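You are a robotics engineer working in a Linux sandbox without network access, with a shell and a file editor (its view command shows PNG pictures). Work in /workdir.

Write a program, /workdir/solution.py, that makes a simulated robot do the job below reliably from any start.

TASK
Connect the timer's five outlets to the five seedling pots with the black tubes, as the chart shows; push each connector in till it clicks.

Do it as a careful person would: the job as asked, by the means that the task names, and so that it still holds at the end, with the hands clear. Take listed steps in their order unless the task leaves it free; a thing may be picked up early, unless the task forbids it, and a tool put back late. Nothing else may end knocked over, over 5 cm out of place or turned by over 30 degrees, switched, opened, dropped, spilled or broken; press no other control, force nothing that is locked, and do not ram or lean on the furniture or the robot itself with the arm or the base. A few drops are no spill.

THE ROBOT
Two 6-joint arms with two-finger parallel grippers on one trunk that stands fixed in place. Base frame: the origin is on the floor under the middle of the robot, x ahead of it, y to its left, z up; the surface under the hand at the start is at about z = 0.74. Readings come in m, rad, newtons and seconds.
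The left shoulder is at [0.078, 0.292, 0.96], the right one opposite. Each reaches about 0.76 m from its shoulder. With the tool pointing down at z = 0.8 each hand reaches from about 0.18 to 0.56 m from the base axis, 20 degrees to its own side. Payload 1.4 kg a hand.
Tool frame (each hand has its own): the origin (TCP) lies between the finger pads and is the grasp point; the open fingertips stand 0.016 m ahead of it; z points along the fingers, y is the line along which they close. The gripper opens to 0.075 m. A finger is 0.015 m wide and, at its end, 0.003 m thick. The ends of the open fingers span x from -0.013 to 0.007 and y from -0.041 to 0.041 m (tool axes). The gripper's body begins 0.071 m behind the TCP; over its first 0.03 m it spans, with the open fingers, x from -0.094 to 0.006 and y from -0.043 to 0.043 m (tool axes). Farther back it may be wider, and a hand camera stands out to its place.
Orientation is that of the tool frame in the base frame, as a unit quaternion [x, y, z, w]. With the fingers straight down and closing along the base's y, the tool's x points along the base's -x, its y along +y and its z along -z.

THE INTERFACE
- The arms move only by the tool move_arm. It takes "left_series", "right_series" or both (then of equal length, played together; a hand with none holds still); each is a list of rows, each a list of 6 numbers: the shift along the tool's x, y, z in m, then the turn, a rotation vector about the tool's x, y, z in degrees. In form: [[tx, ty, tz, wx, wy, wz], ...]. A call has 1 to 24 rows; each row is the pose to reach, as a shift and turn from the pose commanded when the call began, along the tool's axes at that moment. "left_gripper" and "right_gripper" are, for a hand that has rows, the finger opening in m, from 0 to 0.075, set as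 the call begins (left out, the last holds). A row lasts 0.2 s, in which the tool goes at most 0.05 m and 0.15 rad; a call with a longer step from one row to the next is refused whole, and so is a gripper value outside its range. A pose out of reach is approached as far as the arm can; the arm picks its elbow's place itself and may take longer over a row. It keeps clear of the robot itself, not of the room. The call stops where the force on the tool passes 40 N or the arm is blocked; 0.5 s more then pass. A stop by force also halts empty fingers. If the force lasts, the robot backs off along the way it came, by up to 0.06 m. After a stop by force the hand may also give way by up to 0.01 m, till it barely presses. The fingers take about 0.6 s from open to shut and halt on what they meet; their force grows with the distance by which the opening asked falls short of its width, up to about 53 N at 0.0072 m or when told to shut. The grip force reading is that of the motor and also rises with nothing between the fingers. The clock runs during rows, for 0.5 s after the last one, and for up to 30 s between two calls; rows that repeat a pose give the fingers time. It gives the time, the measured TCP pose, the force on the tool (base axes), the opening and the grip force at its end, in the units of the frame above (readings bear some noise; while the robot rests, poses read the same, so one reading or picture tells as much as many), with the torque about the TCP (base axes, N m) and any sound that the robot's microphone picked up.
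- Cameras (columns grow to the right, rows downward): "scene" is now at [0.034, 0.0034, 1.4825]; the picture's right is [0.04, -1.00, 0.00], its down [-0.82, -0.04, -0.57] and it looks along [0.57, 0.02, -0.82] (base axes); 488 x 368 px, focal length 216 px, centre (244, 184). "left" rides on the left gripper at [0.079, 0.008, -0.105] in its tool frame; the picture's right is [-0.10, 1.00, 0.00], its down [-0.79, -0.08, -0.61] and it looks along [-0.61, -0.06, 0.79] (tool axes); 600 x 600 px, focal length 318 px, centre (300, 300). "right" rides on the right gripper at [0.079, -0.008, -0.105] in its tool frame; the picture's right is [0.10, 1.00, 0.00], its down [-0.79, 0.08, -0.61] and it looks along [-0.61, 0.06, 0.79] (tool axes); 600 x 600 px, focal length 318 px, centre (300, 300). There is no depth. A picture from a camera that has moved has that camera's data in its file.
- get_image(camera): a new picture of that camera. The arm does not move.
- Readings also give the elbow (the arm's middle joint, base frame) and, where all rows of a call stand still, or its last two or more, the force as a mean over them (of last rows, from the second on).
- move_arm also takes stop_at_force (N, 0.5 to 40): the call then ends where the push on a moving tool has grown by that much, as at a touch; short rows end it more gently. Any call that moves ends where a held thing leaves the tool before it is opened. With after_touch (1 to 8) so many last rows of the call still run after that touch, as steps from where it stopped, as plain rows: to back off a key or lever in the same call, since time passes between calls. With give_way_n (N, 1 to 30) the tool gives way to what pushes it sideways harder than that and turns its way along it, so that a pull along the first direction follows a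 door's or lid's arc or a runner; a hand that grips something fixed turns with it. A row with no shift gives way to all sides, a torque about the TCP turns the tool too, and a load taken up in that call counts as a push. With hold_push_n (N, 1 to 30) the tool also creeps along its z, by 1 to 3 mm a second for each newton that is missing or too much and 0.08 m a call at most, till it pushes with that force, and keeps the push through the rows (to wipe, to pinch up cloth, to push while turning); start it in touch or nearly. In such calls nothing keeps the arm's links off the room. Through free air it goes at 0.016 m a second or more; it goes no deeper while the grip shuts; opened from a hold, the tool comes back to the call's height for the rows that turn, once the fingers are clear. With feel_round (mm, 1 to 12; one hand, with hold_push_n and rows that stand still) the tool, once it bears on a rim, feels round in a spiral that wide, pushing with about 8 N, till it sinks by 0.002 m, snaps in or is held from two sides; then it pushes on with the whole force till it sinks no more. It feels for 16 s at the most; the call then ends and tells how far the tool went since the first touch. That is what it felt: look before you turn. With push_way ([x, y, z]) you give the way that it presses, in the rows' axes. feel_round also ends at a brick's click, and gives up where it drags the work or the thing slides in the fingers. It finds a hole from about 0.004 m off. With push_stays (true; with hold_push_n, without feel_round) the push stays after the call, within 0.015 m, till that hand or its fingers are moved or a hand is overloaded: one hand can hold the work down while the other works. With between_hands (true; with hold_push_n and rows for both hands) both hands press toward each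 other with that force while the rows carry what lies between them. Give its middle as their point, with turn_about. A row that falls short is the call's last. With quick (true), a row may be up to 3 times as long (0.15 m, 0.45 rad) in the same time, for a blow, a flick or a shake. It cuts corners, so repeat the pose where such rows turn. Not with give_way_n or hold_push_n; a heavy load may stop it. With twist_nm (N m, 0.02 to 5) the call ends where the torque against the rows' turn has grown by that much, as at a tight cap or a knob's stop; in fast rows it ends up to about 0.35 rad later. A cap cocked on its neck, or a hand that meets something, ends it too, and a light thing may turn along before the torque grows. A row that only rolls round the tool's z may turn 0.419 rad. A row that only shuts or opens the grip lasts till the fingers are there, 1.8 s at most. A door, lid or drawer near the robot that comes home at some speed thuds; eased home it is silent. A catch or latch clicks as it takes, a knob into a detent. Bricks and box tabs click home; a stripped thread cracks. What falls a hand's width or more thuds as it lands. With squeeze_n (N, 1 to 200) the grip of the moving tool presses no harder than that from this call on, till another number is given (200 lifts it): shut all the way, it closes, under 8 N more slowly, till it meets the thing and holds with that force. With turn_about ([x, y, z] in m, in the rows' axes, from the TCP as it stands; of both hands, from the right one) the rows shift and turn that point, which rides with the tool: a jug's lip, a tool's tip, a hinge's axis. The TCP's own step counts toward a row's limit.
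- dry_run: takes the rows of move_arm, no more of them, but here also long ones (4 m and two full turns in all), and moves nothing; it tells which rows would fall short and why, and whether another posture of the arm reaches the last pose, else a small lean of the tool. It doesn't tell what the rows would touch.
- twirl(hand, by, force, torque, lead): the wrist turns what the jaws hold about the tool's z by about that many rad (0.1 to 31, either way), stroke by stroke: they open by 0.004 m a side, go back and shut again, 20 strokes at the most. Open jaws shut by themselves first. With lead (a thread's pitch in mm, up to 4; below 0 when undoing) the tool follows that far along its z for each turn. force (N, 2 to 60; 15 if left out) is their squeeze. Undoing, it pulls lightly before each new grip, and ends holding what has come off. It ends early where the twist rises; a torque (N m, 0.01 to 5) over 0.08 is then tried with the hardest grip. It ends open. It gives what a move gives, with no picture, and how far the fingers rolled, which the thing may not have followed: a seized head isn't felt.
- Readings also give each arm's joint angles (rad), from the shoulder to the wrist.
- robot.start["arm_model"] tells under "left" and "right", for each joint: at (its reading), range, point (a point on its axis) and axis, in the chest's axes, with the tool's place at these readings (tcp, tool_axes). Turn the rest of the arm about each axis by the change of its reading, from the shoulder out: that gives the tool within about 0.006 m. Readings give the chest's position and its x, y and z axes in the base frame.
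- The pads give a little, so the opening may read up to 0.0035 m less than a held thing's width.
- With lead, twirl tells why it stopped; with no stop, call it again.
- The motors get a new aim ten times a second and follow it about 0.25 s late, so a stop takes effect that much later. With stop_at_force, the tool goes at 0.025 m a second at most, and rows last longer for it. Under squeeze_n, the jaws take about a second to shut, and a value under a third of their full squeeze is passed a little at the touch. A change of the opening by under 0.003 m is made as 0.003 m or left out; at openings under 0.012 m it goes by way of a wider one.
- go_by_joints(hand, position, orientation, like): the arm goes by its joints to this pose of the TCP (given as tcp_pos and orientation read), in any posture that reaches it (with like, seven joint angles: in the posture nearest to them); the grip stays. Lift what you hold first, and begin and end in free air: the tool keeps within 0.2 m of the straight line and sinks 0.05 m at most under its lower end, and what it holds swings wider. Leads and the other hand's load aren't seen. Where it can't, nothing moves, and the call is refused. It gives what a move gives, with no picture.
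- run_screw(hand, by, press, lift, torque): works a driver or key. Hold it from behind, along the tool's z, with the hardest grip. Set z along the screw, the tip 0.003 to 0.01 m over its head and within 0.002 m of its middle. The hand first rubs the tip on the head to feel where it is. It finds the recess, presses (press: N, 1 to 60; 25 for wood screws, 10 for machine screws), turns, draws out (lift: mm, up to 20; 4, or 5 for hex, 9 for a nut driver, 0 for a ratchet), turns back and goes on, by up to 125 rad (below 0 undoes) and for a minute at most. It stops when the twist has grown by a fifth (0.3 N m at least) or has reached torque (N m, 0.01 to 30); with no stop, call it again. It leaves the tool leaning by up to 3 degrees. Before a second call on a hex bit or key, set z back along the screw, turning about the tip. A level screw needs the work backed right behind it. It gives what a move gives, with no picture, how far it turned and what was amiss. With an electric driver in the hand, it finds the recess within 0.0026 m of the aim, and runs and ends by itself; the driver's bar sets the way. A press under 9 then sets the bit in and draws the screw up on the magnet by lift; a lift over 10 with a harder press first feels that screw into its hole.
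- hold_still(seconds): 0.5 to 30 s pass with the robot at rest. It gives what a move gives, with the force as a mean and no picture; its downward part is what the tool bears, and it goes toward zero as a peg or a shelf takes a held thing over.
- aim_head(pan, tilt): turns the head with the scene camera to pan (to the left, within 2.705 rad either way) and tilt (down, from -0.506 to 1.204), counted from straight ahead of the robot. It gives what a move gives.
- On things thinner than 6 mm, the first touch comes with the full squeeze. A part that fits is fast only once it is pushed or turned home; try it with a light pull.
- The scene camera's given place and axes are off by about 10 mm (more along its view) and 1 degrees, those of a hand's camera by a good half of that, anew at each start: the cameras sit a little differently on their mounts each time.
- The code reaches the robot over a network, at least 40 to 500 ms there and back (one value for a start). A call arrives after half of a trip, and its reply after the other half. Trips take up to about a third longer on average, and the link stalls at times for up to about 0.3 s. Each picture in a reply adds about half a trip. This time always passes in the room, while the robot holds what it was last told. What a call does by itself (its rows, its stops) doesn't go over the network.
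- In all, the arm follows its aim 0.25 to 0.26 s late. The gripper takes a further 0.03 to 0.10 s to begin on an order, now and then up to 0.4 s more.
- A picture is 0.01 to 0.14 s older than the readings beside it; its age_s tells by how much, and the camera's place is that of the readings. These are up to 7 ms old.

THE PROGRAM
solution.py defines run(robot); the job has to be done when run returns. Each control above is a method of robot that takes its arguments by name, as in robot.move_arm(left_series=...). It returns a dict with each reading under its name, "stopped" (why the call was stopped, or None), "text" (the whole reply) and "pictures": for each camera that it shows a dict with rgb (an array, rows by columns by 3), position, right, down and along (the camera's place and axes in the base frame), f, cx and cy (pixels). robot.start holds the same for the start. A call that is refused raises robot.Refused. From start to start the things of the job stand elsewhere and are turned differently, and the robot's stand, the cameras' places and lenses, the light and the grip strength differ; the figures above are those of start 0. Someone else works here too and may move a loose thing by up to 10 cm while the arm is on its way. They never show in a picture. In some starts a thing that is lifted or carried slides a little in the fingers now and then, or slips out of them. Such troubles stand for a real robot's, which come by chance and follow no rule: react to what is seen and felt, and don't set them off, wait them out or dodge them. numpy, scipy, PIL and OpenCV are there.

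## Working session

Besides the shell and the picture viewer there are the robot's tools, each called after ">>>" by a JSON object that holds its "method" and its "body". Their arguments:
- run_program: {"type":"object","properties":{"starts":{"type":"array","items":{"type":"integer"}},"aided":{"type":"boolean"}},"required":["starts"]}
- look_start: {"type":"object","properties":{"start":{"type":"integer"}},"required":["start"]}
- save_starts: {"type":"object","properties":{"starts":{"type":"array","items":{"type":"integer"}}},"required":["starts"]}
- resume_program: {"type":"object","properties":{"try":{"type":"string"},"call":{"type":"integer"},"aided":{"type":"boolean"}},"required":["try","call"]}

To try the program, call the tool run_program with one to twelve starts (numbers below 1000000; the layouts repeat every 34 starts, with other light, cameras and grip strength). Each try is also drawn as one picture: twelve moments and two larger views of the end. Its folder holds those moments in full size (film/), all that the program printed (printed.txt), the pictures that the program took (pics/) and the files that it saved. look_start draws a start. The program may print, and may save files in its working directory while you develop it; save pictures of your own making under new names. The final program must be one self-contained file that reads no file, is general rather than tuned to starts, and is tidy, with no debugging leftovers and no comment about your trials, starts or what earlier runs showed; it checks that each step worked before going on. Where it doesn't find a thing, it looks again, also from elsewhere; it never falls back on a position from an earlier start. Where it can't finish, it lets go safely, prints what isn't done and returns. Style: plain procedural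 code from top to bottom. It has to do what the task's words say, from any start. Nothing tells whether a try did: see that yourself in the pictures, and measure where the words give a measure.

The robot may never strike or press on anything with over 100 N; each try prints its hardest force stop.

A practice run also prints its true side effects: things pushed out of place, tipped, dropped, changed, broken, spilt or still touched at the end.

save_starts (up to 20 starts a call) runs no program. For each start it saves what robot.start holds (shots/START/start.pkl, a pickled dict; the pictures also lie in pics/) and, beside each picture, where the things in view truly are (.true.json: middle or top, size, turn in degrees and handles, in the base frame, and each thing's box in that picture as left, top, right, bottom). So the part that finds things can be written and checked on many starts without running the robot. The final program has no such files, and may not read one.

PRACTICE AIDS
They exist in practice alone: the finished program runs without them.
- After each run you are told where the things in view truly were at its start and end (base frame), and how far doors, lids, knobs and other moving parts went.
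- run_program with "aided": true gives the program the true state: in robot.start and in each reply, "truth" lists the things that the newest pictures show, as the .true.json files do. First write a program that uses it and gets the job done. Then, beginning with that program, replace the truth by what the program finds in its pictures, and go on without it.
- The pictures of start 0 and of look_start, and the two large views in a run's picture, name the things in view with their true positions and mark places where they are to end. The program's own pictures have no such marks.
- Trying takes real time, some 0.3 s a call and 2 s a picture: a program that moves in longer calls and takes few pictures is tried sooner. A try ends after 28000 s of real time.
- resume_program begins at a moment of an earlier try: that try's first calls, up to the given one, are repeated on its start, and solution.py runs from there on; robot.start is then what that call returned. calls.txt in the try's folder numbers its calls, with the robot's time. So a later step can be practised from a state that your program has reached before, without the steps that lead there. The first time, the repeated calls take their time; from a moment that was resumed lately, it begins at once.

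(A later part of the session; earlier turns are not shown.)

```bash
cd /workdir && cat dev/p/10_head.py dev/p/20_arm.py dev/p/30_cal.py
```

```text
"""Connect the drip timer's five outlets to the seedling pots as the chart shows.

The hand cameras are calibrated on the fingertips and on the board's ten holes, and the chart's words are matched
with the pots' labels. Then, line by line, a tube is drawn out of the heap by one end, lifted till it hangs and laid
afresh towards its pot. The held end goes into the outlet. The other end is picked up, pulled lightly to make sure
that it belongs to the same tube, and goes into the pot's socket. A connector counts as plugged once it has clicked,
and for as long as it is seen in its hole. At the end the connectors are pushed home once more.

Lengths are in metres. A yaw of 0 points into the board (the base's +x).
"""
import itertools
from types import SimpleNamespace

import cv2
import numpy as np
from scipy.optimize import least_squares, linear_sum_assignment
from scipy.spatial.transform import Rotation
import pickle, os, traceback  #D
np.set_printoptions(precision=4, suppress=True, linewidth=220)  #D
LOG = open('log.txt', 'w') if 'runs' in os.getcwd() else None  #D
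def note(*a): print(*a, file=LOG, flush=True)  #D
def mm(v): return (np.asarray(v) * 1000).round(1)  #D

SIDES = ('left', 'right')
OUTWARD = {'left': 1, 'right': -1}
OTHER = {'left': 'right', 'right': 'left'}
FORWARD, LEFT, UP = np.eye(3)

# The board, measured from the hole of outlet 3: outlets 1 to 5, then the pots' sockets from left to right.
HOLES = np.array([[0, 0.0362 * k, 0] for k in (2, 1, 0, -1, -2)]
                 + [[0, y, 0.032] for y in (0.2521, 0.1663, -0.1661, -0.2516, -0.3371)])
LABEL, LABEL_UP = np.array([0.012, 0, -0.0124]), np.array([0.582, 0, 0.813])  # the labels lean below the sockets
TABLE_Z = 0.74
OUTLET_HEIGHT = 0.035
BRINK = -0.245  # nearer to the robot than this, a connector is at the table's edge

# A connector, along its axis from its middle: rings (station, radius) of the six-sided body and of the nipple.
BODY = ((-0.019, 0.0037), (-0.009, 0.007), (0.011, 0.007), (0.013, 0.0055))
NIPPLE = ((0.013, 0.0025), (0.0205, 0.0025), (0.023, 0.0018))
NOSE = 0.023
SPAN = 0.507  # between the middles of a straight tube's two connectors
TAUT = 0.495  # from a plugged connector's tail to the hand that holds the tube's other end
HANGING = 0.515  # the hand's height over the table when the lower end of a hanging tube touches it
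LYING_Z = TABLE_Z + 0.006

# The arms: the joints that exist, their stiffness (N m / rad) and how far friction lets them trail (rad).
JOINTS = [0, 1, 3, 4, 5, 6]
STIFFNESS = np.array([80.0, 80.0, 80.0, 10.0, 10.0, 10.0])
TRAIL = np.array([0.005, 0.012, 0.009, 0.009, 0.010, 0.008])
WRIST_HANGS = 3.17  # sum of the pitch joints at which the hand's weight swings through the wrist's backlash
WIDE = 0.075
FINGERTIP = np.array([0.0055, 0.0, 0.0157])  # the lowest corner of the fingers, in the tool frame
STAND = np.array([0.174, 0.475, 0.865])  # how far the robot's own stand reaches ahead, to the sides and up

# The gripper's shape in the tool frame: a finger's (z, front edge, thickness), and corners of the body and camera.
FINGER = ((0.016, -0.005, 0.003), (0.006, -0.013, 0.005), (-0.004, -0.022, 0.007), (-0.017, -0.033, 0.013),
          (-0.031, -0.045, 0.021), (-0.047, -0.065, 0.03))
HAND = np.array([[x, side * y, z] for side in (-1, 1) for x, y, z in (
    (-0.1, 0.05, -0.057), (-0.05, 0.05, -0.065), (0.006, 0.05, -0.071), (-0.1, 0.05, -0.11), (0.03, 0.04, -0.17), (0.1, 0.025, -0.112))])

# Ways of taking hold, as (cost, twist from the connector's heading, tilt, lean). Only the firm ones serve for pushing.
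TILT = 36.0
PLAIN_GRASP = SimpleNamespace(twist=0, tilt=TILT, lean=0)
FIRM_GRASPS = sorted((abs(twist) / 30 + abs(lean) / 10, twist, TILT, lean) for twist in (0, -15, 15, -30, 30) for lean in (0, -10, 10))
ANY_GRASPS = sorted((abs(twist) / 30 + abs(lean) / 14 + flip / 360 + (TILT - tilt) / 60, twist + flip, tilt, lean)
                    for twist in (0, -20, 20, -40, 40) for flip in (0, 180) for tilt in (TILT, 12.0) for lean in (0, -14, 14, -28, 28))

LIGHT_PUSH, FIRM_PUSH = 3.0, 16.0  # newtons, while the nipple feels for its hole and to drive it home
SIGHT = 0.27  # how steeply the hand's camera looks down on a held nipple
SEARCH = 0.001 * np.array([0.7, 0.7, 0.7, 2.3, 3.4, 2.0, 0.0, -1.4, -2.8, -2.0, -0.3, 1.2])  # how far beside the hole the nipple strokes

# One arm's part of the calibration, and how uncertain each number is at first.
OFFSETS, BACKLASH, LEAN, SHIFT = slice(0, 6), 6, slice(7, 9), slice(9, 12)
MOUNT_SHIFT, MOUNT_TURN, LOCAL = slice(12, 15), slice(15, 18), slice(18, 24)
ARM_SPREAD = np.repeat([0.04, 0.012, 0.015, 0.006, 0.012, 0.011, 0.0012, 0.003], [6, 1, 2, 3, 3, 3, 3, 3])
BOARD_SPREAD = np.array([0.025, 0.025, 0.002, 0.04])


class GiveUp(Exception):
    """The job cannot be carried on."""


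# ---------------------------------------------------------------- geometry

def turn(vector):
    return cv2.Rodrigues(np.asarray(vector, float))[0]


def turn_vector(matrix):
    return Rotation.from_matrix(matrix).as_rotvec()


def wrap(degrees):
    return (degrees + 180) % 360 - 180


def heading(yaw):
    return np.array([np.cos(np.radians(yaw)), np.sin(np.radians(yaw)), 0.0])


def tool_axes(yaw, tilt, lean=0.0):
    """Fingers down, tilted forward along the heading and leaned about it."""
    return Rotation.from_euler('ZXY', [yaw, lean, 180 - tilt], degrees=True).as_matrix()


def difference(one, other):
    """How far two sightings of a connector lie apart, with a turn of 25 degrees counted as a centimetre."""
    return np.linalg.norm((one.centre - other.centre)[:2]) + 0.0004 * abs(wrap(one.yaw - other.yaw))


def describe(job, c): return '(%.0f %.0f %.0f y%.0f c%.2f)' % (*(1000 * from_board(job, c.centre) + [0, 0, 29]), c.yaw, getattr(c, 'clutter', 0))  #D
def on_board(job, points, board=None):
    """Board coordinates to base coordinates."""
    board = job.cal[:4] if board is None else board
    return np.asarray(points) @ turn(UP * board[3]).T + board[:3]


def from_board(job, points):
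    return (np.asarray(points) - job.cal[:3]) @ turn(UP * job.cal[3])


# ---------------------------------------------------------------- arms

def new_arm(start, side):
    model = start['arm_model'][side]
    axes = np.array(model['axis'])[JOINTS]
    first = 4 + len(ARM_SPREAD) * SIDES.index(side)
    return SimpleNamespace(
        side=side, part=slice(first, first + len(ARM_SPREAD)), chest=np.array(start['chest position']),
        axes=axes / np.linalg.norm(axes, axis=1)[:, None], points=np.array(model['point'])[JOINTS],
        zero=np.array(model['at'])[JOINTS], limits=np.array(model['range'])[JOINTS].T, tcp=np.array(model['tcp']),
        tool=Rotation.from_matrix(np.array(model['tool_axes']).T).as_matrix(),
        command=np.array(start[side + '_joint angles'])[JOINTS], lag=np.array([TRAIL, -TRAIL]))


def kinematics(arm, q):
    """Nominal tool position, tool axes and Jacobian."""
    axes, points, rotation, origin = np.zeros((6, 3)), np.zeros((6, 3)), np.eye(3), arm.chest
    for j in range(6):
        axes[j], points[j] = rotation @ arm.axes[j], rotation @ arm.points[j] + origin
        rotation = rotation @ turn(arm.axes[j] * (q[j] - arm.zero[j]))
        origin = points[j] - rotation @ arm.points[j]
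    tcp = rotation @ arm.tcp + origin
    return tcp, rotation @ arm.tool, np.vstack([np.cross(axes, tcp - points).T, axes.T])


def calibrated(arm, cal, q):
    """Where the tool really is when the joints read q."""
    c = cal[arm.part]
    actual = q + c[OFFSETS]
    actual[3] += c[BACKLASH] * np.tanh((WRIST_HANGS - q[1:4].sum()) / 0.05)
    tcp, axes, jacobian = kinematics(arm, actual)
    lean, shoulder = turn([*c[LEAN], 0]), arm.chest + arm.points[0]
    return shoulder + lean @ (tcp - shoulder) + c[SHIFT] + c[LOCAL][:3], turn(c[LOCAL][3:]) @ lean @ axes, jacobian


def joints(job, side):
    return np.array(job.reading[side + '_joint angles'])[JOINTS]


def hand_pose(job, side):
    """The tool's real pose now; the TCP reading is finer than the joint readings."""
    arm, q = job.arms[side], joints(job, side)
    tcp, axes, _ = calibrated(arm, job.cal, q)
    return tcp + job.reading[side + '_tcp_pos'] - kinematics(arm, q)[0], axes


def solve(job, side, position, axes, q=None):
    """Joint readings for a real pose, within the limits and with the position first; also how far they miss it."""
    arm = job.arms[side]
    low, high = arm.limits + [[0.07], [-0.07]]
    low[2] = 0.45
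    if q is None:
        wrist = position - 0.17 * axes[:, 2] - 0.04 * axes[:, 0] - arm.points[0]
        q = np.array([-np.arctan2(wrist[1], wrist[0]), 0.6, 1.7, 0.6, 1.57, 0.0])
    weight = np.repeat([1.0, 0.08], 3)
    for _ in range(40):
        tcp, tool, jacobian = calibrated(arm, job.cal, q)
        error = np.r_[position - tcp, turn_vector(axes @ tool.T)] * weight
        jacobian, free = jacobian * weight[:, None], np.ones(6, bool)
        for _ in range(2):
            step = np.linalg.solve((jacobian * free).T @ (jacobian * free) + 2e-5 * np.eye(6), error @ jacobian * free)
            free &= ~(((q <= low) & (step < 0)) | ((q >= high) & (step > 0)))
        if np.abs(step).max() < 1e-4:
            break
        q = np.clip(q + step * min(1.0, 0.4 / np.abs(step).max()), low, high)
    return q, np.linalg.norm(error)


def play(job, paths, grip=None, speed=0.04):
    """Send commanded joint paths (one for each moving hand) as rows. Returns False if the robot stopped early."""
    poses = {}
    for side, path in paths.items():
        arm = job.arms[side]
        poses[side] = [(arm.command, *kinematics(arm, arm.command)[:2])]
        for q in path:
            last, tcp, tool = poses[side][-1]
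            goal = kinematics(arm, q)
            count = int(max(np.linalg.norm(goal[0] - tcp) / speed, np.linalg.norm(turn_vector(tool.T @ goal[1])) / 0.13,
                            np.abs(q - last).max() / 0.2)) + 1
            poses[side] += [(k, *kinematics(arm, k)[:2]) for k in np.linspace(last, q, count + 1)[1:]]
    length = max(len(series) for series in poses.values())
    for first in range(0, length - 1, 24):
        call = {}
        for side, series in poses.items():
            series = (series + series[-1:] * length)[first:min(first + 25, length)]
            _, origin, frame = series[0]
            call[side + '_series'] = [[*map(float, (tcp - origin) @ frame),
                                       *map(float, np.degrees(turn_vector(frame.T @ tool)))] for _, tcp, tool in series[1:]]
            job.arms[side].command = series[-1][0]
            if grip is not None:
                call[side + '_gripper'] = float(grip)
        job.reading = job.robot.move_arm(**call)
        job.heard += str(job.reading.get('heard', ''))
        odd = [l for l in job.reading['text'].split('\n') if not l.startswith(('left_', 'right_', 'chest', 'head', 'time_s', 'left joints', 'right joints', 'truth', 'stops so far'))]  #D
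        job.calls += 1  #D
        if odd: note('   call', job.calls, 't', job.reading['time_s'], odd)  #D
        if job.reading['stopped'] or 'out of reach' in job.reading['text']:
            job.reading = job.robot.hold_still(seconds=1.0)
            job.calls += 1  #D
            for side, arm in job.arms.items():
                arm.command = joints(job, side) - arm.lag.mean(0)
            return False
    return True


def line_to(job, side, waypoints, speed=0.04):
    """Joint readings along straight lines through real poses. A wide swing goes the way round that the joints allow."""
    q, path = joints(job, side), []
    position, axes = hand_pose(job, side)
    for goal, goal_axes in waypoints:
        swing = turn_vector(goal_axes @ axes.T)
        first, last = q, solve(job, side, goal, goal_axes)[0] if np.linalg.norm(swing) > 1.7 else None
        count = int(max(np.linalg.norm(goal - position) / (0.95 * speed), np.linalg.norm(swing) / 0.12)) + 1
        for k in np.arange(1, count + 1) / count:
            between = turn(k * swing) @ axes if last is None else calibrated(job.arms[side], job.cal, first + k * (last - first))[1]
            q, _ = solve(job, side, position + k * (goal - position), between, q)
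            path.append(q)
        position, axes = goal, goal_axes
    return path


def lead(job, side, path):
    """Commands that bring the joints to these readings in spite of sag and friction, and the way each joint last goes."""
    arm, q = job.arms[side], joints(job, side)
    lag, way, commands = q - arm.command, np.zeros(6), []
    lag = np.clip(lag, arm.lag.min(0) - 0.005, arm.lag.max(0) + 0.005)
    for goal in path:
        moves = np.abs(goal - q) > 0.003
        way = np.where(moves, np.sign(goal - q), way)
        lag = np.where(moves, np.where(way > 0, arm.lag[1], arm.lag[0]), lag)
        q = np.where(moves, goal, q)
        commands.append(goal - lag)
    return commands, way


def move(job, routes, grip=None, speed=0.04, free=True, rest=0):
    """Move hands through real poses. In free air the joints' lag is learned from where they come to rest."""
    led = {side: lead(job, side, line_to(job, side, route, speed)) for side, route in routes.items()}
    done = play(job, {side: path + path[-1:] * rest for side, (path, _) in led.items()}, grip, min(0.047, 1.5 * speed))
    for side, (_, way) in led.items() if done and free else ():
        arm = job.arms[side]
        surprise = joints(job, side) - arm.command - np.where(way > 0, arm.lag[1], arm.lag[0])
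        note('   moved', side, 'call', job.calls, 't', job.reading['time_s'], 'err', mm(hand_pose(job, side)[0] - routes[side][-1][0]), 'surprise', mm(surprise).round(0), way.astype(int))  #D
        if np.abs(surprise).max() > 0.04:
            note('   ASTRAY', side, mm(surprise).round(0), 'call', job.calls)  #D
            arm.command = joints(job, side) - arm.lag.mean(0)
            move(job, {side: routes[side][-1:]}, free=False, rest=rest)
        else:
            arm.lag += np.clip(surprise, -0.015, 0.015) * np.abs(way) * np.array([0.25 - 0.1 * way, 0.25 + 0.1 * way])
    return done


def steer(job, side, position, axes, speed=0.025):
    """A short step that also makes up for what the last one missed."""
    now = solve(job, side, *hand_pose(job, side), joints(job, side))[0]
    return play(job, {side: [job.arms[side].command + solve(job, side, position, axes, now)[0] - now]}, speed=speed)


def set_grip(job, side, opening):
    play(job, {side: [job.arms[side].command] * 3}, opening)
    return job.reading[side + '_opening']


def transit(job, side, position, axes, height=0.88):
    """Waypoints up to a clear height, across and down to a pose."""
    here, here_axes = hand_pose(job, side)
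    if np.linalg.norm((position - here)[:2]) < 0.03:
        return [(position, axes)]
    route = [(np.r_[here[:2], height], here_axes)] if here[2] < height - 0.01 else []
    route += [(np.r_[position[:2], height], axes)] if position[2] < height - 0.01 else []
    return route + [(position, axes)]


def parking(job, side):
    return transit(job, side, np.array([0.27, 0.48 * OUTWARD[side], 1.02]), tool_axes(0, 10), 0.95)


# ---------------------------------------------------------------- pictures and calibration

def project(view, points):
    local = (np.asarray(points) - view.position) @ view.axes
    return local[..., :2] / np.maximum(local[..., 2:], 0.01) * view.f + view.centre


def rectify(view, image, origin, down, across, shape):
    """Resample a picture on a plane: row i and column j lie at origin + i * down + j * across."""
    i, j = np.indices(shape)[..., None]
    pixels = project(view, origin + i * down + j * across).astype(np.float32)
    return cv2.remap(image, pixels[..., 0], pixels[..., 1], cv2.INTER_LINEAR)


def new_view(picture):
    return SimpleNamespace(
        rgb=np.asarray(picture['rgb'], np.float32), f=picture['f'], centre=np.array([picture['cx'], picture['cy']]) - 0.5,
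        position=np.array(picture['position']), axes=np.c_[picture['right'], picture['down'], picture['along']])


def placed(view, cal):
    """A hand camera's view at the pose that this calibration gives it."""
    c = cal[view.arm.part]
    tcp, tool, _ = calibrated(view.arm, cal, view.q)
    return SimpleNamespace(**{**vars(view), 'tcp': tcp + tool @ view.fine, 'tool': tool,
                              'position': tcp + tool @ (view.mount + c[MOUNT_SHIFT]),
                              'axes': tool @ turn(c[MOUNT_TURN]) @ view.mount_axes})


def take_picture(job, side):
    reply = job.robot.get_image(camera=side)
    view = new_view(reply['pictures'][side])
    job.calls += 1  #D
    view.truth = reply.get('truth'); view.call = job.calls; view.opening = job.reading[side + '_opening']  #D
    view.arm, view.q = job.arms[side], joints(job, side)
    tcp, tool, _ = kinematics(view.arm, view.q)
    view.mount, view.mount_axes = (view.position - tcp) @ tool, tool.T @ view.axes
    view.fine = (job.reading[side + '_tcp_pos'] - tcp) @ tool
    if LOG: pickle.dump((SimpleNamespace(**{**vars(view), 'rgb': view.rgb.astype(np.uint8)}), job.cal, job.cov, {k: v for k, v in job.reading.items() if k not in ('pictures', 'truth', 'text')}), open('view%04d.pkl' % job.calls, 'wb'))  #D
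    return view


def slopes(predict, cal, arm):
    value = predict(cal).ravel()
    jacobian = np.zeros((len(value), len(cal)))
    for k in [*range(4), *range(len(cal))[arm.part]]:
        jacobian[:, k] = (predict(cal + 1e-5 * np.eye(len(cal))[k]).ravel() - value) / 1e-5
    return value, jacobian


def absorb(job, arm, predict, measured, noise):
    """Iterated Kalman update of the calibration with measured pixels."""
    cal = job.cal
    for _ in range(3):
        value, jacobian = slopes(predict, cal, arm)
        gain = np.linalg.solve(jacobian @ job.cov @ jacobian.T + noise ** 2 * np.eye(len(value)), jacobian @ job.cov).T
        cal = job.cal + gain @ (np.ravel(measured) - value + jacobian @ (cal - job.cal))
    cov = job.cov - gain @ jacobian @ job.cov
    job.cal, job.cov = cal, (cov + cov.T) / 2
    note('   absorbed', len(value) // 2, 'points, rms px', np.sqrt(np.mean((predict(cal).ravel() - np.ravel(measured)) ** 2)).round(2), 'local', mm(cal[arm.part][LOCAL]))  #D


def find_dots(job, view):
    """Pixels of dark dots in a light surround, of the holes' size, on the plane of the board's face."""
    step = 0.0005
    origin = on_board(job, [0, 0.42, 0.16])
    down, across = -UP * step, (on_board(job, -LEFT) - on_board(job, 0 * LEFT)) * step
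    face = cv2.GaussianBlur(rectify(view, view.rgb[..., 0] + view.rgb[..., 2], origin, down, across, (640, 1840)), (0, 0), 1.2)
    i, j = np.indices((25, 25)) - 12
    radius = np.hypot(i, j)
    ring = cv2.erode(face, (np.abs(radius - 11) < 0.8).astype(np.uint8))
    core = cv2.filter2D(face, -1, (radius < 4) / np.sum(radius < 4))
    contrast = (ring - core) / (ring + core + 20)
    dots = []
    for row, column in np.argwhere((contrast > 0.07) & (contrast == cv2.dilate(contrast, np.ones((15, 15))))):
        spot = np.array([column, row], float)
        for _ in range(4):
            patch = cv2.getRectSubPix(face, (25, 25), tuple(spot))
            weight = np.clip(0.8 * ring[row, column] + 0.2 * core[row, column] - patch, 0, None) * (radius < 10.5) + 1e-9
            spot += np.array([np.sum(weight * j), np.sum(weight * i)]) / weight.sum()
        dots.append(project(view, origin + spot[1] * down + spot[0] * across))
    return np.array(dots).reshape(-1, 2)


def match_dots(expected, spread, dots, candidates):
    """The likeliest pairing of holes with dots: each single pair is tried and extended greedily."""
    def likelihoods(mean, cov, pairs):
        scores = np.full((len(HOLES), len(dots)), -np.inf)
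        for h in set(candidates) - set(pairs):
            block = cov[2 * h:2 * h + 2, 2 * h:2 * h + 2]
            miss = dots - mean[2 * h:2 * h + 2]
            distance = np.sum(miss @ np.linalg.inv(block) * miss, axis=1)
            scores[h] = np.where(distance < 20, 8 - 0.5 * distance - 0.5 * np.log(np.linalg.det(block)), -np.inf)
        scores[:, list(pairs.values())] = -np.inf
        return scores

    best, best_total = {}, 3.0
    for h, d in np.argwhere(np.isfinite(likelihoods(expected, spread, {}))):
        mean, cov, pairs, total = expected, spread, {}, 0.0
        scores = likelihoods(mean, cov, pairs)
        while not pairs or scores[h, d] > 0:
            total, pairs[h], rows = total + scores[h, d], d, slice(2 * h, 2 * h + 2)
            gain = cov[:, rows] @ np.linalg.inv(cov[rows, rows])
            mean, cov = mean + gain @ (dots[d] - mean[rows]), cov - gain @ cov[rows]
            scores = likelihoods(mean, cov, pairs)
            h, d = np.unravel_index(scores.argmax(), scores.shape)
        if total > best_total:
            best, best_total = pairs, total
    return best


def register(job, view, least=1):
    """Refine the calibration on the free holes that a picture shows. Returns the placed view, with their pixels."""
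    local = np.arange(len(job.cal))[view.arm.part][LOCAL]
    job.cal, job.cov = job.cal.copy(), job.cov.copy()
    job.cal[local], job.cov[local], job.cov[:, local] = 0, 0, 0
    job.cov[local, local] = ARM_SPREAD[LOCAL] ** 2 * (9 if abs(view.q[1:4].sum() - WRIST_HANGS) < 0.12 else 1)

    def predict(cal):
        return project(placed(view, cal), on_board(job, HOLES, cal[:4]))

    expected, jacobian = slopes(predict, job.cal, view.arm)
    candidates = [h for h in range(len(HOLES)) if h not in job.plugged and np.abs(expected[2 * h:2 * h + 2] - 300).max() < 380]
    dots = find_dots(job, placed(view, job.cal))
    pairs = match_dots(expected, jacobian @ job.cov @ jacobian.T + np.eye(len(expected)), dots, candidates)
    note('   holes', view.arm.side, 'call', view.call, sorted(map(int, pairs)), 'of', len(dots), 'dots')  #D
    pairs = pairs if len(pairs) >= least else {}
    if pairs:
        absorb(job, view.arm, lambda cal: predict(cal)[list(pairs)], dots[list(pairs.values())], 0.4)
    view = placed(view, job.cal)
    view.holes = {h: dots[d] for h, d in pairs.items()}
    return view


def find_fingertips(views):
    """Pixels of the two open fingertips: the gripper is what stays dark in all of a hand's pictures."""
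    light = np.max([cv2.GaussianBlur(view.rgb.max(2), (0, 0), 0.6) for view in views], axis=0)
    level = 0.5 * (np.median(light[480:580, 240:360]) + np.percentile(light[160:300, 130:470], 30))
    dark = cv2.resize(light, None, fx=4, fy=4, interpolation=cv2.INTER_CUBIC) < level
    labels = cv2.connectedComponents(cv2.morphologyEx(dark.astype(np.uint8), cv2.MORPH_OPEN, np.ones((7, 7))))[1]
    gripper = labels == np.bincount(labels[1900:2300, 960:1440].ravel())[1:].argmax() + 1
    tips = []
    for columns in (slice(0, 1200), slice(1200, 2400)):
        rows, across = np.nonzero(gripper[:, columns])
        end = rows < rows.min() + 10
        tips.append([(across[end].mean() + columns.start + 0.5) / 4 - 0.5, rows.min() / 4 - 0.5])
    return np.array(tips)


def calibrate_mount(job, views):
    tips = FINGERTIP + np.outer([-0.5, 0.5], LEFT) * (job.reading[views[0].arm.side + '_opening'] + 0.0032)

    def predict(cal):
        view = placed(views[-1], cal)
        return project(view, view.tcp + tips @ view.tool.T)

    found = find_fingertips(views)
    note('   tips', found.ravel(), predict(job.cal).ravel())  #D
    if np.abs(found - predict(job.cal)).max() > 110 or abs(np.diff(found - predict(job.cal), axis=0)[0, 1]) > 8:
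        return False
    absorb(job, views[0].arm, predict, found, 0.5)
    return True


def find_board(job):
    """The rough place of outlet 3, from the green timer in the head camera's picture."""
    for pan, tilt in ((0.0, 0.95), (0.4, 0.85), (-0.4, 0.85), (0.0, 0.7)):
        job.reading = job.robot.aim_head(pan=pan, tilt=tilt)
        view = new_view(job.robot.get_image(camera='scene')['pictures']['scene'])
        job.calls += 2  #D
        origin, step = np.array([0.85, 0.6, TABLE_Z + 0.06]), 0.004
        top = rectify(view, view.rgb, origin, -FORWARD * step, -LEFT * step, (160, 300))
        green = np.clip(((top[..., 1] - top[..., [0, 2]].max(2)) / (top.sum(2) + 30) - 0.04) / 0.05, 0, 1)
        score = cv2.blur(green, (48, 22)) - 1.3 * (cv2.blur(green, (72, 36)) - 0.407 * cv2.blur(green, (48, 22)))
        row, column = np.unravel_index(score.argmax(), score.shape)
        note('board score', score.max(), origin[0] - row * step - 0.02, origin[1] - column * step)  #D
        if score.max() > 0.4:
            return np.array([origin[0] - row * step - 0.02, origin[1] - column * step, TABLE_Z + OUTLET_HEIGHT, 0.0])
    raise GiveUp('the timer was not found')
```

```bash
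cd /workdir && cat dev/p/40_see.py dev/p/50_chart.py dev/p/60_setup.py dev/p/70_plan.py
```

```text
# ---------------------------------------------------------------- seeing connectors

def classify(view):
    """Adds for each pixel how orange it is, how lit for its surround, and its weight: a dark one may be a tube in front."""
    red, green, blue = np.moveaxis(view.rgb / view.arm.gray, 2, 0).astype(np.float32)
    orange = np.minimum((red - blue) / 1.24, (red - green) / 0.75)
    total = blue + 0.64 * orange
    surround = cv2.medianBlur(np.clip(100 * total, 50, 130).astype(np.uint8), 101) / np.float32(100)
    view.orange = np.clip((orange / np.maximum(total, 0.55) - 0.2) / 0.4, 0, 1)
    view.lit = np.clip((total / surround - 0.38) / 0.3, 0, 1)
    view.weight, view.bare = np.maximum(np.maximum(view.lit, view.orange), 0.4), view.lit * (1 - view.orange)
    return view


def connector_axes(yaw):
    return turn(UP * np.radians(yaw))


def silhouette(view, centre, axes, pixels):
    """Signed distance of pixels from a connector's outline."""
    angles = np.radians(np.arange(0, 360, 60))
    distance = np.inf
    for rings in (BODY, NIPPLE):
        points = np.array([[station, radius * np.cos(a), radius * np.sin(a)] for station, radius in rings for a in angles])
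        corners = project(view, centre + points @ axes.T)
        corners = corners[cv2.convexHull(corners.astype(np.float32), returnPoints=False)[:, 0]]
        normals = (np.roll(corners, -1, 0) - corners)[:, ::-1] * [1, -1]
        normals /= np.linalg.norm(normals, axis=1)[:, None] + 1e-9
        distance = np.minimum(distance, (pixels @ normals.T - np.sum(normals * corners, axis=1)).max(1))
    return distance


def fit_connector(view, centre, yaw):
    """Fit the outline of a connector that lies on the table to the picture, from a first guess."""
    middle = project(view, centre)
    scale = view.f / max(np.linalg.norm(centre - view.position), 0.08)
    low, high = np.clip([middle - 0.05 * scale, middle + 0.05 * scale], 0, 599).astype(int)
    pixels = np.mgrid[low[0]:high[0] + 1, low[1]:high[1] + 1].reshape(2, -1).T
    pixels = pixels[silhouette(view, centre, connector_axes(yaw), pixels) < 0.007 * scale + 2]
    orange, weight = view.orange[pixels[:, 1], pixels[:, 0]], view.weight[pixels[:, 1], pixels[:, 0]]

    def pose(p):
        return centre + [0.01 * p[0], 0.01 * p[1], 0], connector_axes(yaw + 23 * p[2])

    def misfit(p):
        covered = 0.5 - 0.5 * np.tanh(silhouette(view, *pose(p), pixels) / 1.1)
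        return np.r_[(covered - orange) * weight * (1 - 0.3 * orange), p]

    best = least_squares(misfit, np.full(3, 1e-3), method='lm', xtol=1e-3, ftol=1e-3, max_nfev=80).x
    centre, axes = pose(best)
    distance = silhouette(view, centre, axes, pixels)
    inside, border = distance < 0, (distance > 0.7) & (distance < 0.7 + 0.003 * scale)
    return SimpleNamespace(
        centre=centre, axes=axes, yaw=wrap(yaw + 23 * best[2]), pixels=pixels[distance < 1.5], distance=view.f / scale, side=view.arm.side,
        score=np.sum(weight * (2 * orange - 1) * inside) / max(inside.sum(), 150e-6 * scale ** 2),
        spill=np.sum((weight * orange)[border]) / max(border.sum(), 1))


def find_root(view, centre, axes):
    """Where the black tube leaves a held connector's tail, as (y, z) from where it is expected, and how clearly."""
    step, corner = 0.0002, np.array([-0.023, 0.008, 0.013])
    tint = view.rgb @ ([1, 0, -1] / view.arm.gray).astype(np.float32)
    tail = rectify(view, tint, centre + axes @ corner, -step * axes[:, 2], -step * axes[:, 1], (131, 81))
    i, j = np.indices((61, 61)) - 30
    radius = step * np.hypot(i, j)
    arch, core = (i < 0.3 * np.abs(j)) & (np.abs(radius - 0.004) < 0.0008), radius < 0.0026
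    outer, inner = (cv2.filter2D(tail, -1, mask / mask.sum())[15:-15, 20:-20] for mask in (arch, core))
    score = (outer - inner) / (np.abs(outer) + np.abs(inner) + 0.1) - 0.025 * np.maximum(np.abs(np.arange(41) - 20) - 10, 0)
    row, column = np.unravel_index(score.argmax(), score.shape)
    return corner[1:] - step * np.array([column + 20, row + 15]), score.max()


def sample(view, image, connector, stations, offsets):
    """The mean of a picture over a grid of places along and beside a connector."""
    points = np.array([[s, o, -0.002] for s in stations for o in offsets])
    pixels = np.clip(project(view, connector.centre + points @ connector.axes.T).round(), 0, 599).astype(int)
    return image[pixels[:, 1], pixels[:, 0]].mean()


def seated(job, view, hole):
    """The share of orange where a connector in this hole would be seen."""
    spot = SimpleNamespace(centre=on_board(job, HOLES[hole] + [-0.013, 0, 0.002]), axes=turn(UP * job.cal[3]))
    if np.abs(project(view, spot.centre) - view.centre).max() > 285:
        return 0.0
    return max(sample(view, view.orange, spot, np.linspace(-0.008, 0.008, 5) + along, np.linspace(-0.003, 0.003, 3) + aside)
               for along in (-0.005, 0, 0.005) for aside in (-0.005, 0, 0.005))


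def orange_bars(view, origin, shape, least, step=0.0015):
    """Places and directions of connector-sized orange bars on the table, the clearest first."""
    top = rectify(view, view.weight * (2 * view.orange - 1), origin, -FORWARD * step, -LEFT * step, shape)
    grid = -step * (np.moveaxis(np.indices((31, 31)), 0, 2) - 15)
    scores = []
    for yaw in range(0, 180, 15):
        along, across = np.abs(grid @ heading(yaw)[:2]), np.abs(grid @ heading(yaw + 90)[:2])
        body, flanks = (along < 0.014) & (across < 0.0055), (along < 0.014) & (np.abs(across - 0.0115) < 0.0025)
        scores.append(cv2.filter2D(top, -1, body / body.sum() - 0.3 * flanks / flanks.sum()))
    best = np.max(scores, axis=0)
    peaks = sorted(np.argwhere((best > least) & (best == cv2.dilate(best, np.ones((9, 9))))), key=lambda peak: -best[tuple(peak)])
    return [(origin - step * np.array([i, j, 0]), 15 * np.argmax([s[i, j] for s in scores])) for i, j in peaks]


def find_connectors(job, view, near=None):
    """The connectors that lie free in front of the board, or only those near an earlier sighting."""
    classify(view)
    origin, shape, least = (job.cal[:2] + [0.15, 0.62], (340, 860), 0.35) if near is None else (near.centre[:2] + 0.075, (100, 100), 0.2)
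    for h in job.plugged:
        ends = project(view, on_board(job, HOLES[h] + [[0.004, 0, 0], [-0.03, 0, 0]])).round().astype(int)
        width = 0.02 * view.f / np.linalg.norm(on_board(job, HOLES[h]) - view.position)
        cv2.line(view.weight, tuple(map(int, ends[0])), tuple(map(int, ends[1])), 0, int(width) + 2)
    found = []
    for _ in range(2):
        for centre, yaw in orange_bars(view, np.r_[origin, LYING_Z], shape, least):
            x, y, _ = from_board(job, centre + np.outer([0, 0.06], (view.position - centre) / (view.position - centre)[2])).T
            column, row = np.clip(project(view, centre).round(), 0, 599).astype(int)
            if np.any((x > -0.002) & (np.abs(y + 0.045) < 0.355)) or view.weight[row, column] == 0:
                continue
            fits = [fit_connector(view, centre + shift * heading(way), way) for way in (yaw, yaw + 180) for shift in (-0.002, 0.008)]
            fit = max(fits, key=lambda f: f.score - f.spill - 0.2 * sample(view, view.lit, f, [-0.022, -0.025, -0.028], [0])
                      - (0.0008 * abs(wrap(f.yaw - near.yaw)) if near else 0))
            if fit.score > least and fit.spill < 0.5:
                beside = [sample(view, view.lit, fit, np.linspace(-0.014, 0.004, 7), [offset]) for offset in (-0.016, -0.012, 0, 0.012, 0.016)]
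                fit.clutter = 2 * fit.spill + 1 - (min(beside) + np.mean(beside)) / 2
                view.weight[fit.pixels[:, 1], fit.pixels[:, 0]] = 0
                found.append(fit)
    return found


def merge(sightings):
    """One entry for each connector, from the nearer and clearer view."""
    merged = []
    for new in sorted(sightings, key=lambda c: c.distance / c.score):
        if all(old.side == new.side or np.linalg.norm((old.centre - new.centre)[:2]) > 0.025 for old in merged):
            merged.append(new)
    return merged


# ---------------------------------------------------------------- reading the chart

def find_marks(face):
    """The chart's orange squares in an upright picture: two columns of five, or None."""
    tint = cv2.GaussianBlur((face[..., 0] - face[..., 2]) / (face[..., 0] + face[..., 2] + 20), (0, 0), 2)
    ring = np.abs(np.hypot(*(np.indices((25, 25)) - 12)) - 11) < 0.8
    contrast = cv2.blur(tint, (5, 5)) - cv2.dilate(tint, ring.astype(np.uint8))
    dots = np.argwhere((contrast > 0.1) & (contrast == cv2.dilate(contrast, np.ones((13, 13)))))[:, ::-1].astype(float)
    for dot in dots:
        patch = cv2.getRectSubPix(tint, (17, 17), tuple(dot))
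        weight = np.clip(patch - 0.5 * (patch.min() + patch[8, 8]), 1e-9, None)
        dot += np.sum(weight * (np.indices((17, 17))[::-1] - 8), axis=(1, 2)) / weight.sum()
    columns = []
    for top, bottom in itertools.permutations(dots, 2):
        misses = np.linalg.norm(dots - np.linspace(top, bottom, 5)[:, None], axis=2)
        if (bottom - top)[1] > 2 * abs(bottom - top)[0] and misses.min(1).max() < 0.05 * (bottom - top)[1]:
            columns.append(dots[misses.argmin(1)])
    return np.vstack(sorted(columns, key=lambda column: column[0, 0])) if len(columns) == 2 else None


def chart_words(job, view):
    """Pictures of the words in the chart's five rows, cut to their ink; none if the view doesn't show the chart well."""
    step, pitch = 0.0008, 40
    face = rectify(view, view.rgb, on_board(job, [0.2, 0.4, 0.3]), -UP * step, -LEFT * step, (350, 1000))
    marks = find_marks(face)
    if marks is None:
        return []
    grid = pitch * np.array([[x, row + 0.5] for x in (-2.4, -0.3) for row in range(5)])
    sheet = cv2.warpPerspective(face[..., 1], cv2.findHomography(marks, grid)[0], (int(5.1 * pitch), 5 * pitch))
    words = []
    for band in np.split(sheet, 5):
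        ink = (band < np.mean(np.percentile(band, [2, 70]))).astype(np.uint8)
        x, y, width, height = cv2.connectedComponentsWithStats(ink)[2][1:, :4].T
        letters = (y > 0) & (y + height < pitch) & (x > 0) & (x + width < band.shape[1]) & (height > 0.4 * pitch)
        if not letters.any():
            return []
        rows, columns = (slice(low[letters].min() - 1, (low + size)[letters].max() + 1) for low, size in ((y, height), (x, width)))
        words.append(band[rows, columns])
    return words


def label_strip(job, views, socket):
    """The label under a socket as each of the views shows it, one below the other."""
    step = 0.0006
    corner = on_board(job, LABEL + HOLES[socket, 1] * LEFT + 0.042 * LEFT + 0.015 * LABEL_UP)
    return np.vstack([rectify(view, view.rgb[..., 1], corner, -step * LABEL_UP, -step * LEFT, (50, 140)) for view in views])


def likeness(word, strip):
    """How well a word from the chart, at the size that suits best, matches a label."""
    sizes = [(width, round(width * stretch * word.shape[0] / word.shape[1])) for width in range(60, 122, 2) for stretch in (0.9, 1.1)]
    return max(cv2.matchTemplate(strip, cv2.resize(word, size, interpolation=cv2.INTER_AREA), cv2.TM_CCOEFF_NORMED).max() for size in sizes)


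def match_chart(job, chart, views):
    """The socket for each outlet, by matching the words in a view of the chart with the labels; None if that is in doubt."""
    words = chart_words(job, chart)
    if not words:
        return None
    strips = [label_strip(job, views, socket) for socket in range(5, 10)]
    scores = np.array([[likeness(word, strip) for strip in strips] for word in words])
    rows, labels = linear_sum_assignment(-scores)
    sure = scores[rows, labels] > np.maximum(0.72, np.sort(scores)[:, -2] + 0.15)
    note('CHART', labels + 5, scores[rows, labels].round(2), np.sort(scores)[:, -2].round(2))  #D
    return (labels + 5).tolist() if sure.sum() >= 4 else None


def read_chart(job, views):
    """Read the chart in the views at hand, the highest first, and failing that in new ones."""
    for chart in sorted(views, key=lambda view: -view.position[2]):
        sockets = match_chart(job, chart, views)
        if sockets is not None:
            return sockets
    for (y, yaw), side in itertools.product(((0.0, 0), (0.17, -20), (0.17, 5)), SIDES):
        out = OUTWARD[side]
        views = views + [look_from(job, side, (-0.14, (y + 0.08) * out, 0.9), yaw * out, 30),
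                         look_from(job, side, (-0.12, y * out, 1.06), yaw * out, 58)]
        move(job, {side: parking(job, side)})
        sockets = match_chart(job, views[-1], views)
        if sockets is not None:
            return sockets
    raise GiveUp('the chart could not be read')


# ---------------------------------------------------------------- getting to know the place

def look_from(job, side, place, yaw, tilt, least=3):
    """Take a picture with the hand at a place given as (x, y from outlet 3, height over the floor)."""
    position = np.r_[on_board(job, [place[0], place[1], 0])[:2], place[2]]
    move(job, {side: transit(job, side, position, tool_axes(yaw, tilt), 0.0)}, WIDE, rest=1)
    return register(job, take_picture(job, side), least)


def calibrate_hand(job, side):
    """Look at the board from several sides, and begin afresh from other places if the views don't agree. Returns the views."""
    out, prior = OUTWARD[side], (job.cal, job.cov)
    for shift in (0.0, -0.03, 0.02):
        (job.cal, job.cov), views = prior, []
        for x, y, z, yaw, tilt in ((-0.16, 0.13, 0.92, 0, 25), (-0.12, 0.0, 0.87, -10, 36), (-0.12, 0.14, 0.87, 35, 30),
                                   (-0.11, 0.25, 0.86, -15, 36), (-0.08, 0.08, 1.04, -10, 55)):
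            least = 3 if any(view.holes for view in views) else 5
            views.append(look_from(job, side, (x + shift, (y + shift) * out, z - shift), yaw * out, tilt, least))
        if sum(len(view.holes) >= 4 for view in views) >= 3 and calibrate_mount(job, views):
            return views
    raise GiveUp('the %s camera could not be calibrated on the board' % side)


def overhead(job, side, look):
    """The way to one of the places from which a hand looks down on its half of the table."""
    x, y, z = ((-0.23, 0.24, 1.02), (-0.26, 0.38, 1.0), (-0.19, 0.15, 1.05), (-0.28, 0.26, 1.07))[look % 4]
    position = on_board(job, [x, y * OUTWARD[side], 0])
    return transit(job, side, np.array([max(position[0], 0.23), position[1], z]), tool_axes(0, 12), 0.92)


def new_job(robot):
    return SimpleNamespace(
        robot=robot, reading=robot.start, heard='', arms={side: new_arm(robot.start, side) for side in SIDES},
        calls=0,  #D
        cal=np.zeros(4 + 2 * len(ARM_SPREAD)), cov=np.diag(np.r_[BOARD_SPREAD, ARM_SPREAD, ARM_SPREAD] ** 2),
        lines=[], plugged=set(), pressed=set(), above={}, free=[], holds={}, loose=None, tried=[])


# ---------------------------------------------------------------- choosing what to do

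def collides(job, position, axes, opening, margin=0.004):
    """Whether the gripper at this pose would touch the table, the board, a plugged connector or the robot's stand."""
    fingers = [[x, side * (opening / 2 + thickness), z] for z, front, thickness in FINGER for x in (0.006, front) for side in (-1, 1)]
    points = position + np.vstack([fingers, HAND]) @ axes.T
    x, y, z = from_board(job, points).T
    top = np.where((np.abs(y + 0.045) < 0.355) & (x > -margin), np.where(x > 0.015, 0.105, 0.046), -1.0)
    for hole in HOLES[list(job.plugged)]:
        top = np.where((x > -0.05) & (np.abs(y - hole[1]) < 0.012), np.maximum(top, hole[2] + 0.01), top)
    return np.any(z < top) or np.any(z[len(fingers):] < 0.012 - OUTLET_HEIGHT) or np.any(np.all(np.abs(points) < STAND + margin, axis=1))


def reaches(job, side, position, axes):
    return solve(job, side, position, axes)[1] < 0.002


def grasp_pose(connector, grasp):
    """The fingertips stand on the table beside the connector, a little behind its middle."""
    yaw = connector.yaw + grasp.twist
    axes = tool_axes(yaw, grasp.tilt, grasp.lean)
    drop = 0.0062 - 0.006 * abs(np.sin(np.radians(grasp.lean)))
    return connector.centre - 0.006 * heading(connector.yaw) - drop * UP - axes @ FINGERTIP, axes


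def hanging_pose(job, side, place, lift=0.0):
    """The hand's pose from which the tube hangs over a place, with its lower end this far above the table."""
    x, y, _ = place - job.arms[side].chest - job.arms[side].points[1]
    yaw = np.degrees(np.arctan2(y, x))
    return np.r_[place[:2], TABLE_Z + HANGING + lift] + 0.03 * heading(yaw), tool_axes(yaw, 105)


def attempts(job, place, radius):
    """The grasps that have been tried near a place."""
    return [grasp for where, grasp in job.tried if np.linalg.norm(where - place) < radius]


def find_grasp(job, connector, sides, styles):
    """The best of these ways of taking hold that one of the hands can make, and that has not often failed here."""
    options = []
    for side in sides:
        awkward = np.clip(-OUTWARD[side] * (connector.centre[1] / 0.3 + 0.5 * heading(connector.yaw)[1]), -0.3, 2)
        earlier = [grasp.style for grasp in attempts(job, connector.centre, 0.015) if grasp.side == side]
        for style in styles if sum(style in styles for style in earlier) < 3 or styles is ANY_GRASPS else ():
            cost, twist, tilt, lean = style
            options.append(SimpleNamespace(
                side=side, style=style, twist=twist, tilt=tilt, lean=lean, firm=style in FIRM_GRASPS,
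                opening=0.026 + 0.0002 * abs(wrap(2 * twist) / 2) - 0.0001 * abs(lean),
                cost=cost + awkward + len(earlier) + 1.5 * earlier.count(style)))
    for grasp in sorted(options, key=lambda option: option.cost):
        position, axes = grasp_pose(connector, grasp)
        if not collides(job, position, axes, grasp.opening) and reaches(job, grasp.side, position, axes):
            return grasp
    return None


def hand_for(job, hole, toward):
    """The hand that plugs a hole: the one on this side (1 for left, -1 for right), unless it would have to stretch its elbow."""
    side = 'left' if toward > 0 else 'right'
    position, axes = on_board(job, HOLES[hole] + [-0.02, 0, 0.005]), tool_axes(np.degrees(job.cal[3]), TILT)
    bend = {hand: solve(job, hand, position, axes)[0][2] for hand in SIDES}
    return side if bend[side] >= min(0.85, bend[OTHER[side]]) else OTHER[side]


def plan_lines(job, sockets):
    """The lines in their order: inner sockets before outer ones, and first those whose outlet needs the far hand."""
    lines = []
    for outlet, socket in enumerate(sockets):
        way = int(np.sign(HOLES[socket, 1]))
        lines.append(SimpleNamespace(outlet=outlet, socket=socket, way=way, side=hand_for(job, outlet, way), patience=0))
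    return sorted(lines, key=lambda line: (OUTWARD[line.side] == line.way, -line.way, abs(HOLES[line.socket, 1])))


def nearer_hand(connector):
    """The hand on the side to which a connector points."""
    return 'left' if heading(connector.yaw)[1] > 0 else 'right'


def guess_mates(job, tubes):
    """Pair the free connectors as the ends of so many nearly straight tubes. A lone one's mate is out of sight."""
    def misfit(one, other):
        span = one.centre - other.centre
        chord = np.degrees(np.arctan2(span[1], span[0]))
        errors = (np.linalg.norm(span) - SPAN) / 0.006, wrap(one.yaw - chord) / 7, wrap(other.yaw + 180 - chord) / 7
        return np.log1p(np.square(errors)).sum()

    for connector in job.free:
        connector.lone = connector.urgent = len(job.free) < 2 * tubes
    lefts, rights = ([c for c in job.free if nearer_hand(c) == side] for side in SIDES)
    rows, columns = linear_sum_assignment(np.reshape([misfit(a, b) for a in lefts for b in rights], (len(lefts), len(rights))))
    for row, column in zip(rows, columns):
        for connector, mate in itertools.permutations([lefts[row], rights[column]]):
            connector.lone, connector.urgent = False, from_board(job, mate.centre)[0] < BRINK


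def choose_end(job, lines):
    """The connector with which to start one of these lines, and the grasp for it.

    Those come first that would be hard to get at later: near the board or near the table's edge. Each hand's last tube is
    to end outside the plugged ones. A tube that may hang over the edge comes before all: it would slide off when disturbed.
    """
    options = [(np.inf, None, None)]
    guess_mates(job, len(lines))
    note('   urgent', [describe(job, c) for c in job.free if c.urgent])  #D
    for connector in job.free:
        side = nearer_hand(connector)
        grasp = (find_grasp(job, connector, [side], FIRM_GRASPS) or find_grasp(job, connector, [side], ANY_GRASPS)
                 or find_grasp(job, connector, [OTHER[side]], ANY_GRASPS))
        if grasp:
            x, y, _ = from_board(job, connector.centre)
            delay = 0 if lines[0].side == side else 2.5 if any(line.side == side for line in lines) else 5
            outward = (OUTWARD[side] * y - SPAN / 2) * (3 if all(line.side == side for line in lines) else -3)
            on_top = job.loose is not None and difference(connector, job.loose) < 0.05
            crowding = 2.5 * connector.clutter + (0 if on_top else np.interp(connector.clutter, [0.2, 0.3], [0, 5]))
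            exposure = 8 * abs(x + 0.14) + np.interp(x, [-0.06, -0.03], [0, 3])
            cost = (delay + outward + crowding - exposure + 0.4 * grasp.cost + 0.5 * (not grasp.firm)
                    + 1.5 * (grasp.side != side) + 0.8 * len(attempts(job, connector.centre, 0.03)))
            options.append((cost - 12 * connector.urgent, connector, grasp))
    return min(options, key=lambda option: option[0])[1:]


def new_spot(job, centre, yaw):
    """A place for a connector on the table, at a cost for what lay there at the last survey."""
    spot = SimpleNamespace(centre=np.r_[centre[:2], LYING_Z], yaw=yaw, axes=connector_axes(yaw))
    view = job.above['left' if from_board(job, centre)[1] > 0 else 'right']
    spot.cost = 10 - 10 * sample(view, view.bare, spot, np.linspace(-0.025, 0.025, 9), np.linspace(-0.022, 0.022, 9))
    spot.cost += 20 * max(STAND[0] + 0.09 - centre[0], 0) + 0.5 * len(attempts(job, spot.centre, 0.02))
    return spot


def choose_landing(job, side, outlet, way):
    """Where the lower end of the hanging tube will lie once the upper one is in an outlet, and its foot, where it is set down.

    The foot and its way inward keep clear of anything dark, such as a gap in the table, into which the connector would sink.
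    """
    spots = []
    for x, reach in itertools.product(np.arange(-0.155, -0.1, 0.015), np.arange(0.3, 0.43, 0.02)):
        spot = new_spot(job, on_board(job, HOLES[outlet] + [x, way * min(reach, 0.38), 0]), 75 * way)
        spot.foot = np.r_[on_board(job, HOLES[outlet] + [x, way * reach, 0])[:2], LYING_Z]
        spot.cost += sum(0.7 * new_spot(job, spot.foot + aside * way * LEFT, 0).cost for aside in (-0.065, -0.025, 0.025))
        spot.cost += 8 * abs(x + 0.13) - 15 * reach + 60 * solve(job, side, *hanging_pose(job, side, spot.foot, 0.03))[1]
        spots.append(spot)
    return min(spots, key=lambda spot: spot.cost)


def choose_spot(job, side, taker, pivot, length, longest):
    """A clear place for the held connector, with its tube drawn out from a pivot, where the taker's hand can get it.

    Returns the spot and the hand's pose for laying it there.
    """
    (tcp, tool), lying, spots = job.holds[side].pose, job.holds[side].lying, []
    bearing = np.degrees(np.arctan2(*(hand_pose(job, side)[0] - pivot)[1::-1]))
    for reach, yaw in itertools.product(np.arange(length - 0.2, longest, 0.02), range(-180, 180, 2)):
        centre = pivot + reach * heading(yaw)
        x, y, _ = from_board(job, centre)
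        if -0.22 < x < -0.05 and -0.54 < y < 0.48:
            spots.append(new_spot(job, centre, yaw))
            spots[-1].cost += max(10 * (length - reach), 3 * (reach - length)) + 0.02 * abs(wrap(yaw - bearing)) + 3 * abs(x + 0.12)
    fallback = None
    for spot in sorted(spots, key=lambda spot: spot.cost)[:250]:
        swing = turn(UP * np.radians(spot.yaw - lying.yaw))
        position, axes = spot.centre + swing @ (tcp - lying.centre), swing @ tool
        if not collides(job, position, axes, 0.03) and reaches(job, side, position, axes):
            fallback = fallback or (spot, position, axes)
            if find_grasp(job, spot, [taker], FIRM_GRASPS[:9]):
                return spot, position, axes
    return fallback or (lying, tcp, tool)


def likeliest_mate(job, line):
    """The free connector that lies near where a line's loose end is expected and was not there before, if there is one."""
    def cost(connector):
        novelty = min([0.03] + [difference(connector, old) for old in line.strangers])
        return difference(connector, line.expected) - 3 * novelty + 0.02 * len(attempts(job, connector.centre, 0.01))

    candidates = [c for c in job.free if np.linalg.norm(c.centre - on_board(job, HOLES[line.outlet])) < TAUT + 0.03]
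    note('   mate', describe(job, line.expected), sorted((round(float(cost(c)), 3), describe(job, c)) for c in candidates)[:3])  #D
    return min((c for c in candidates if cost(c) < 0.08), key=cost, default=None)
```

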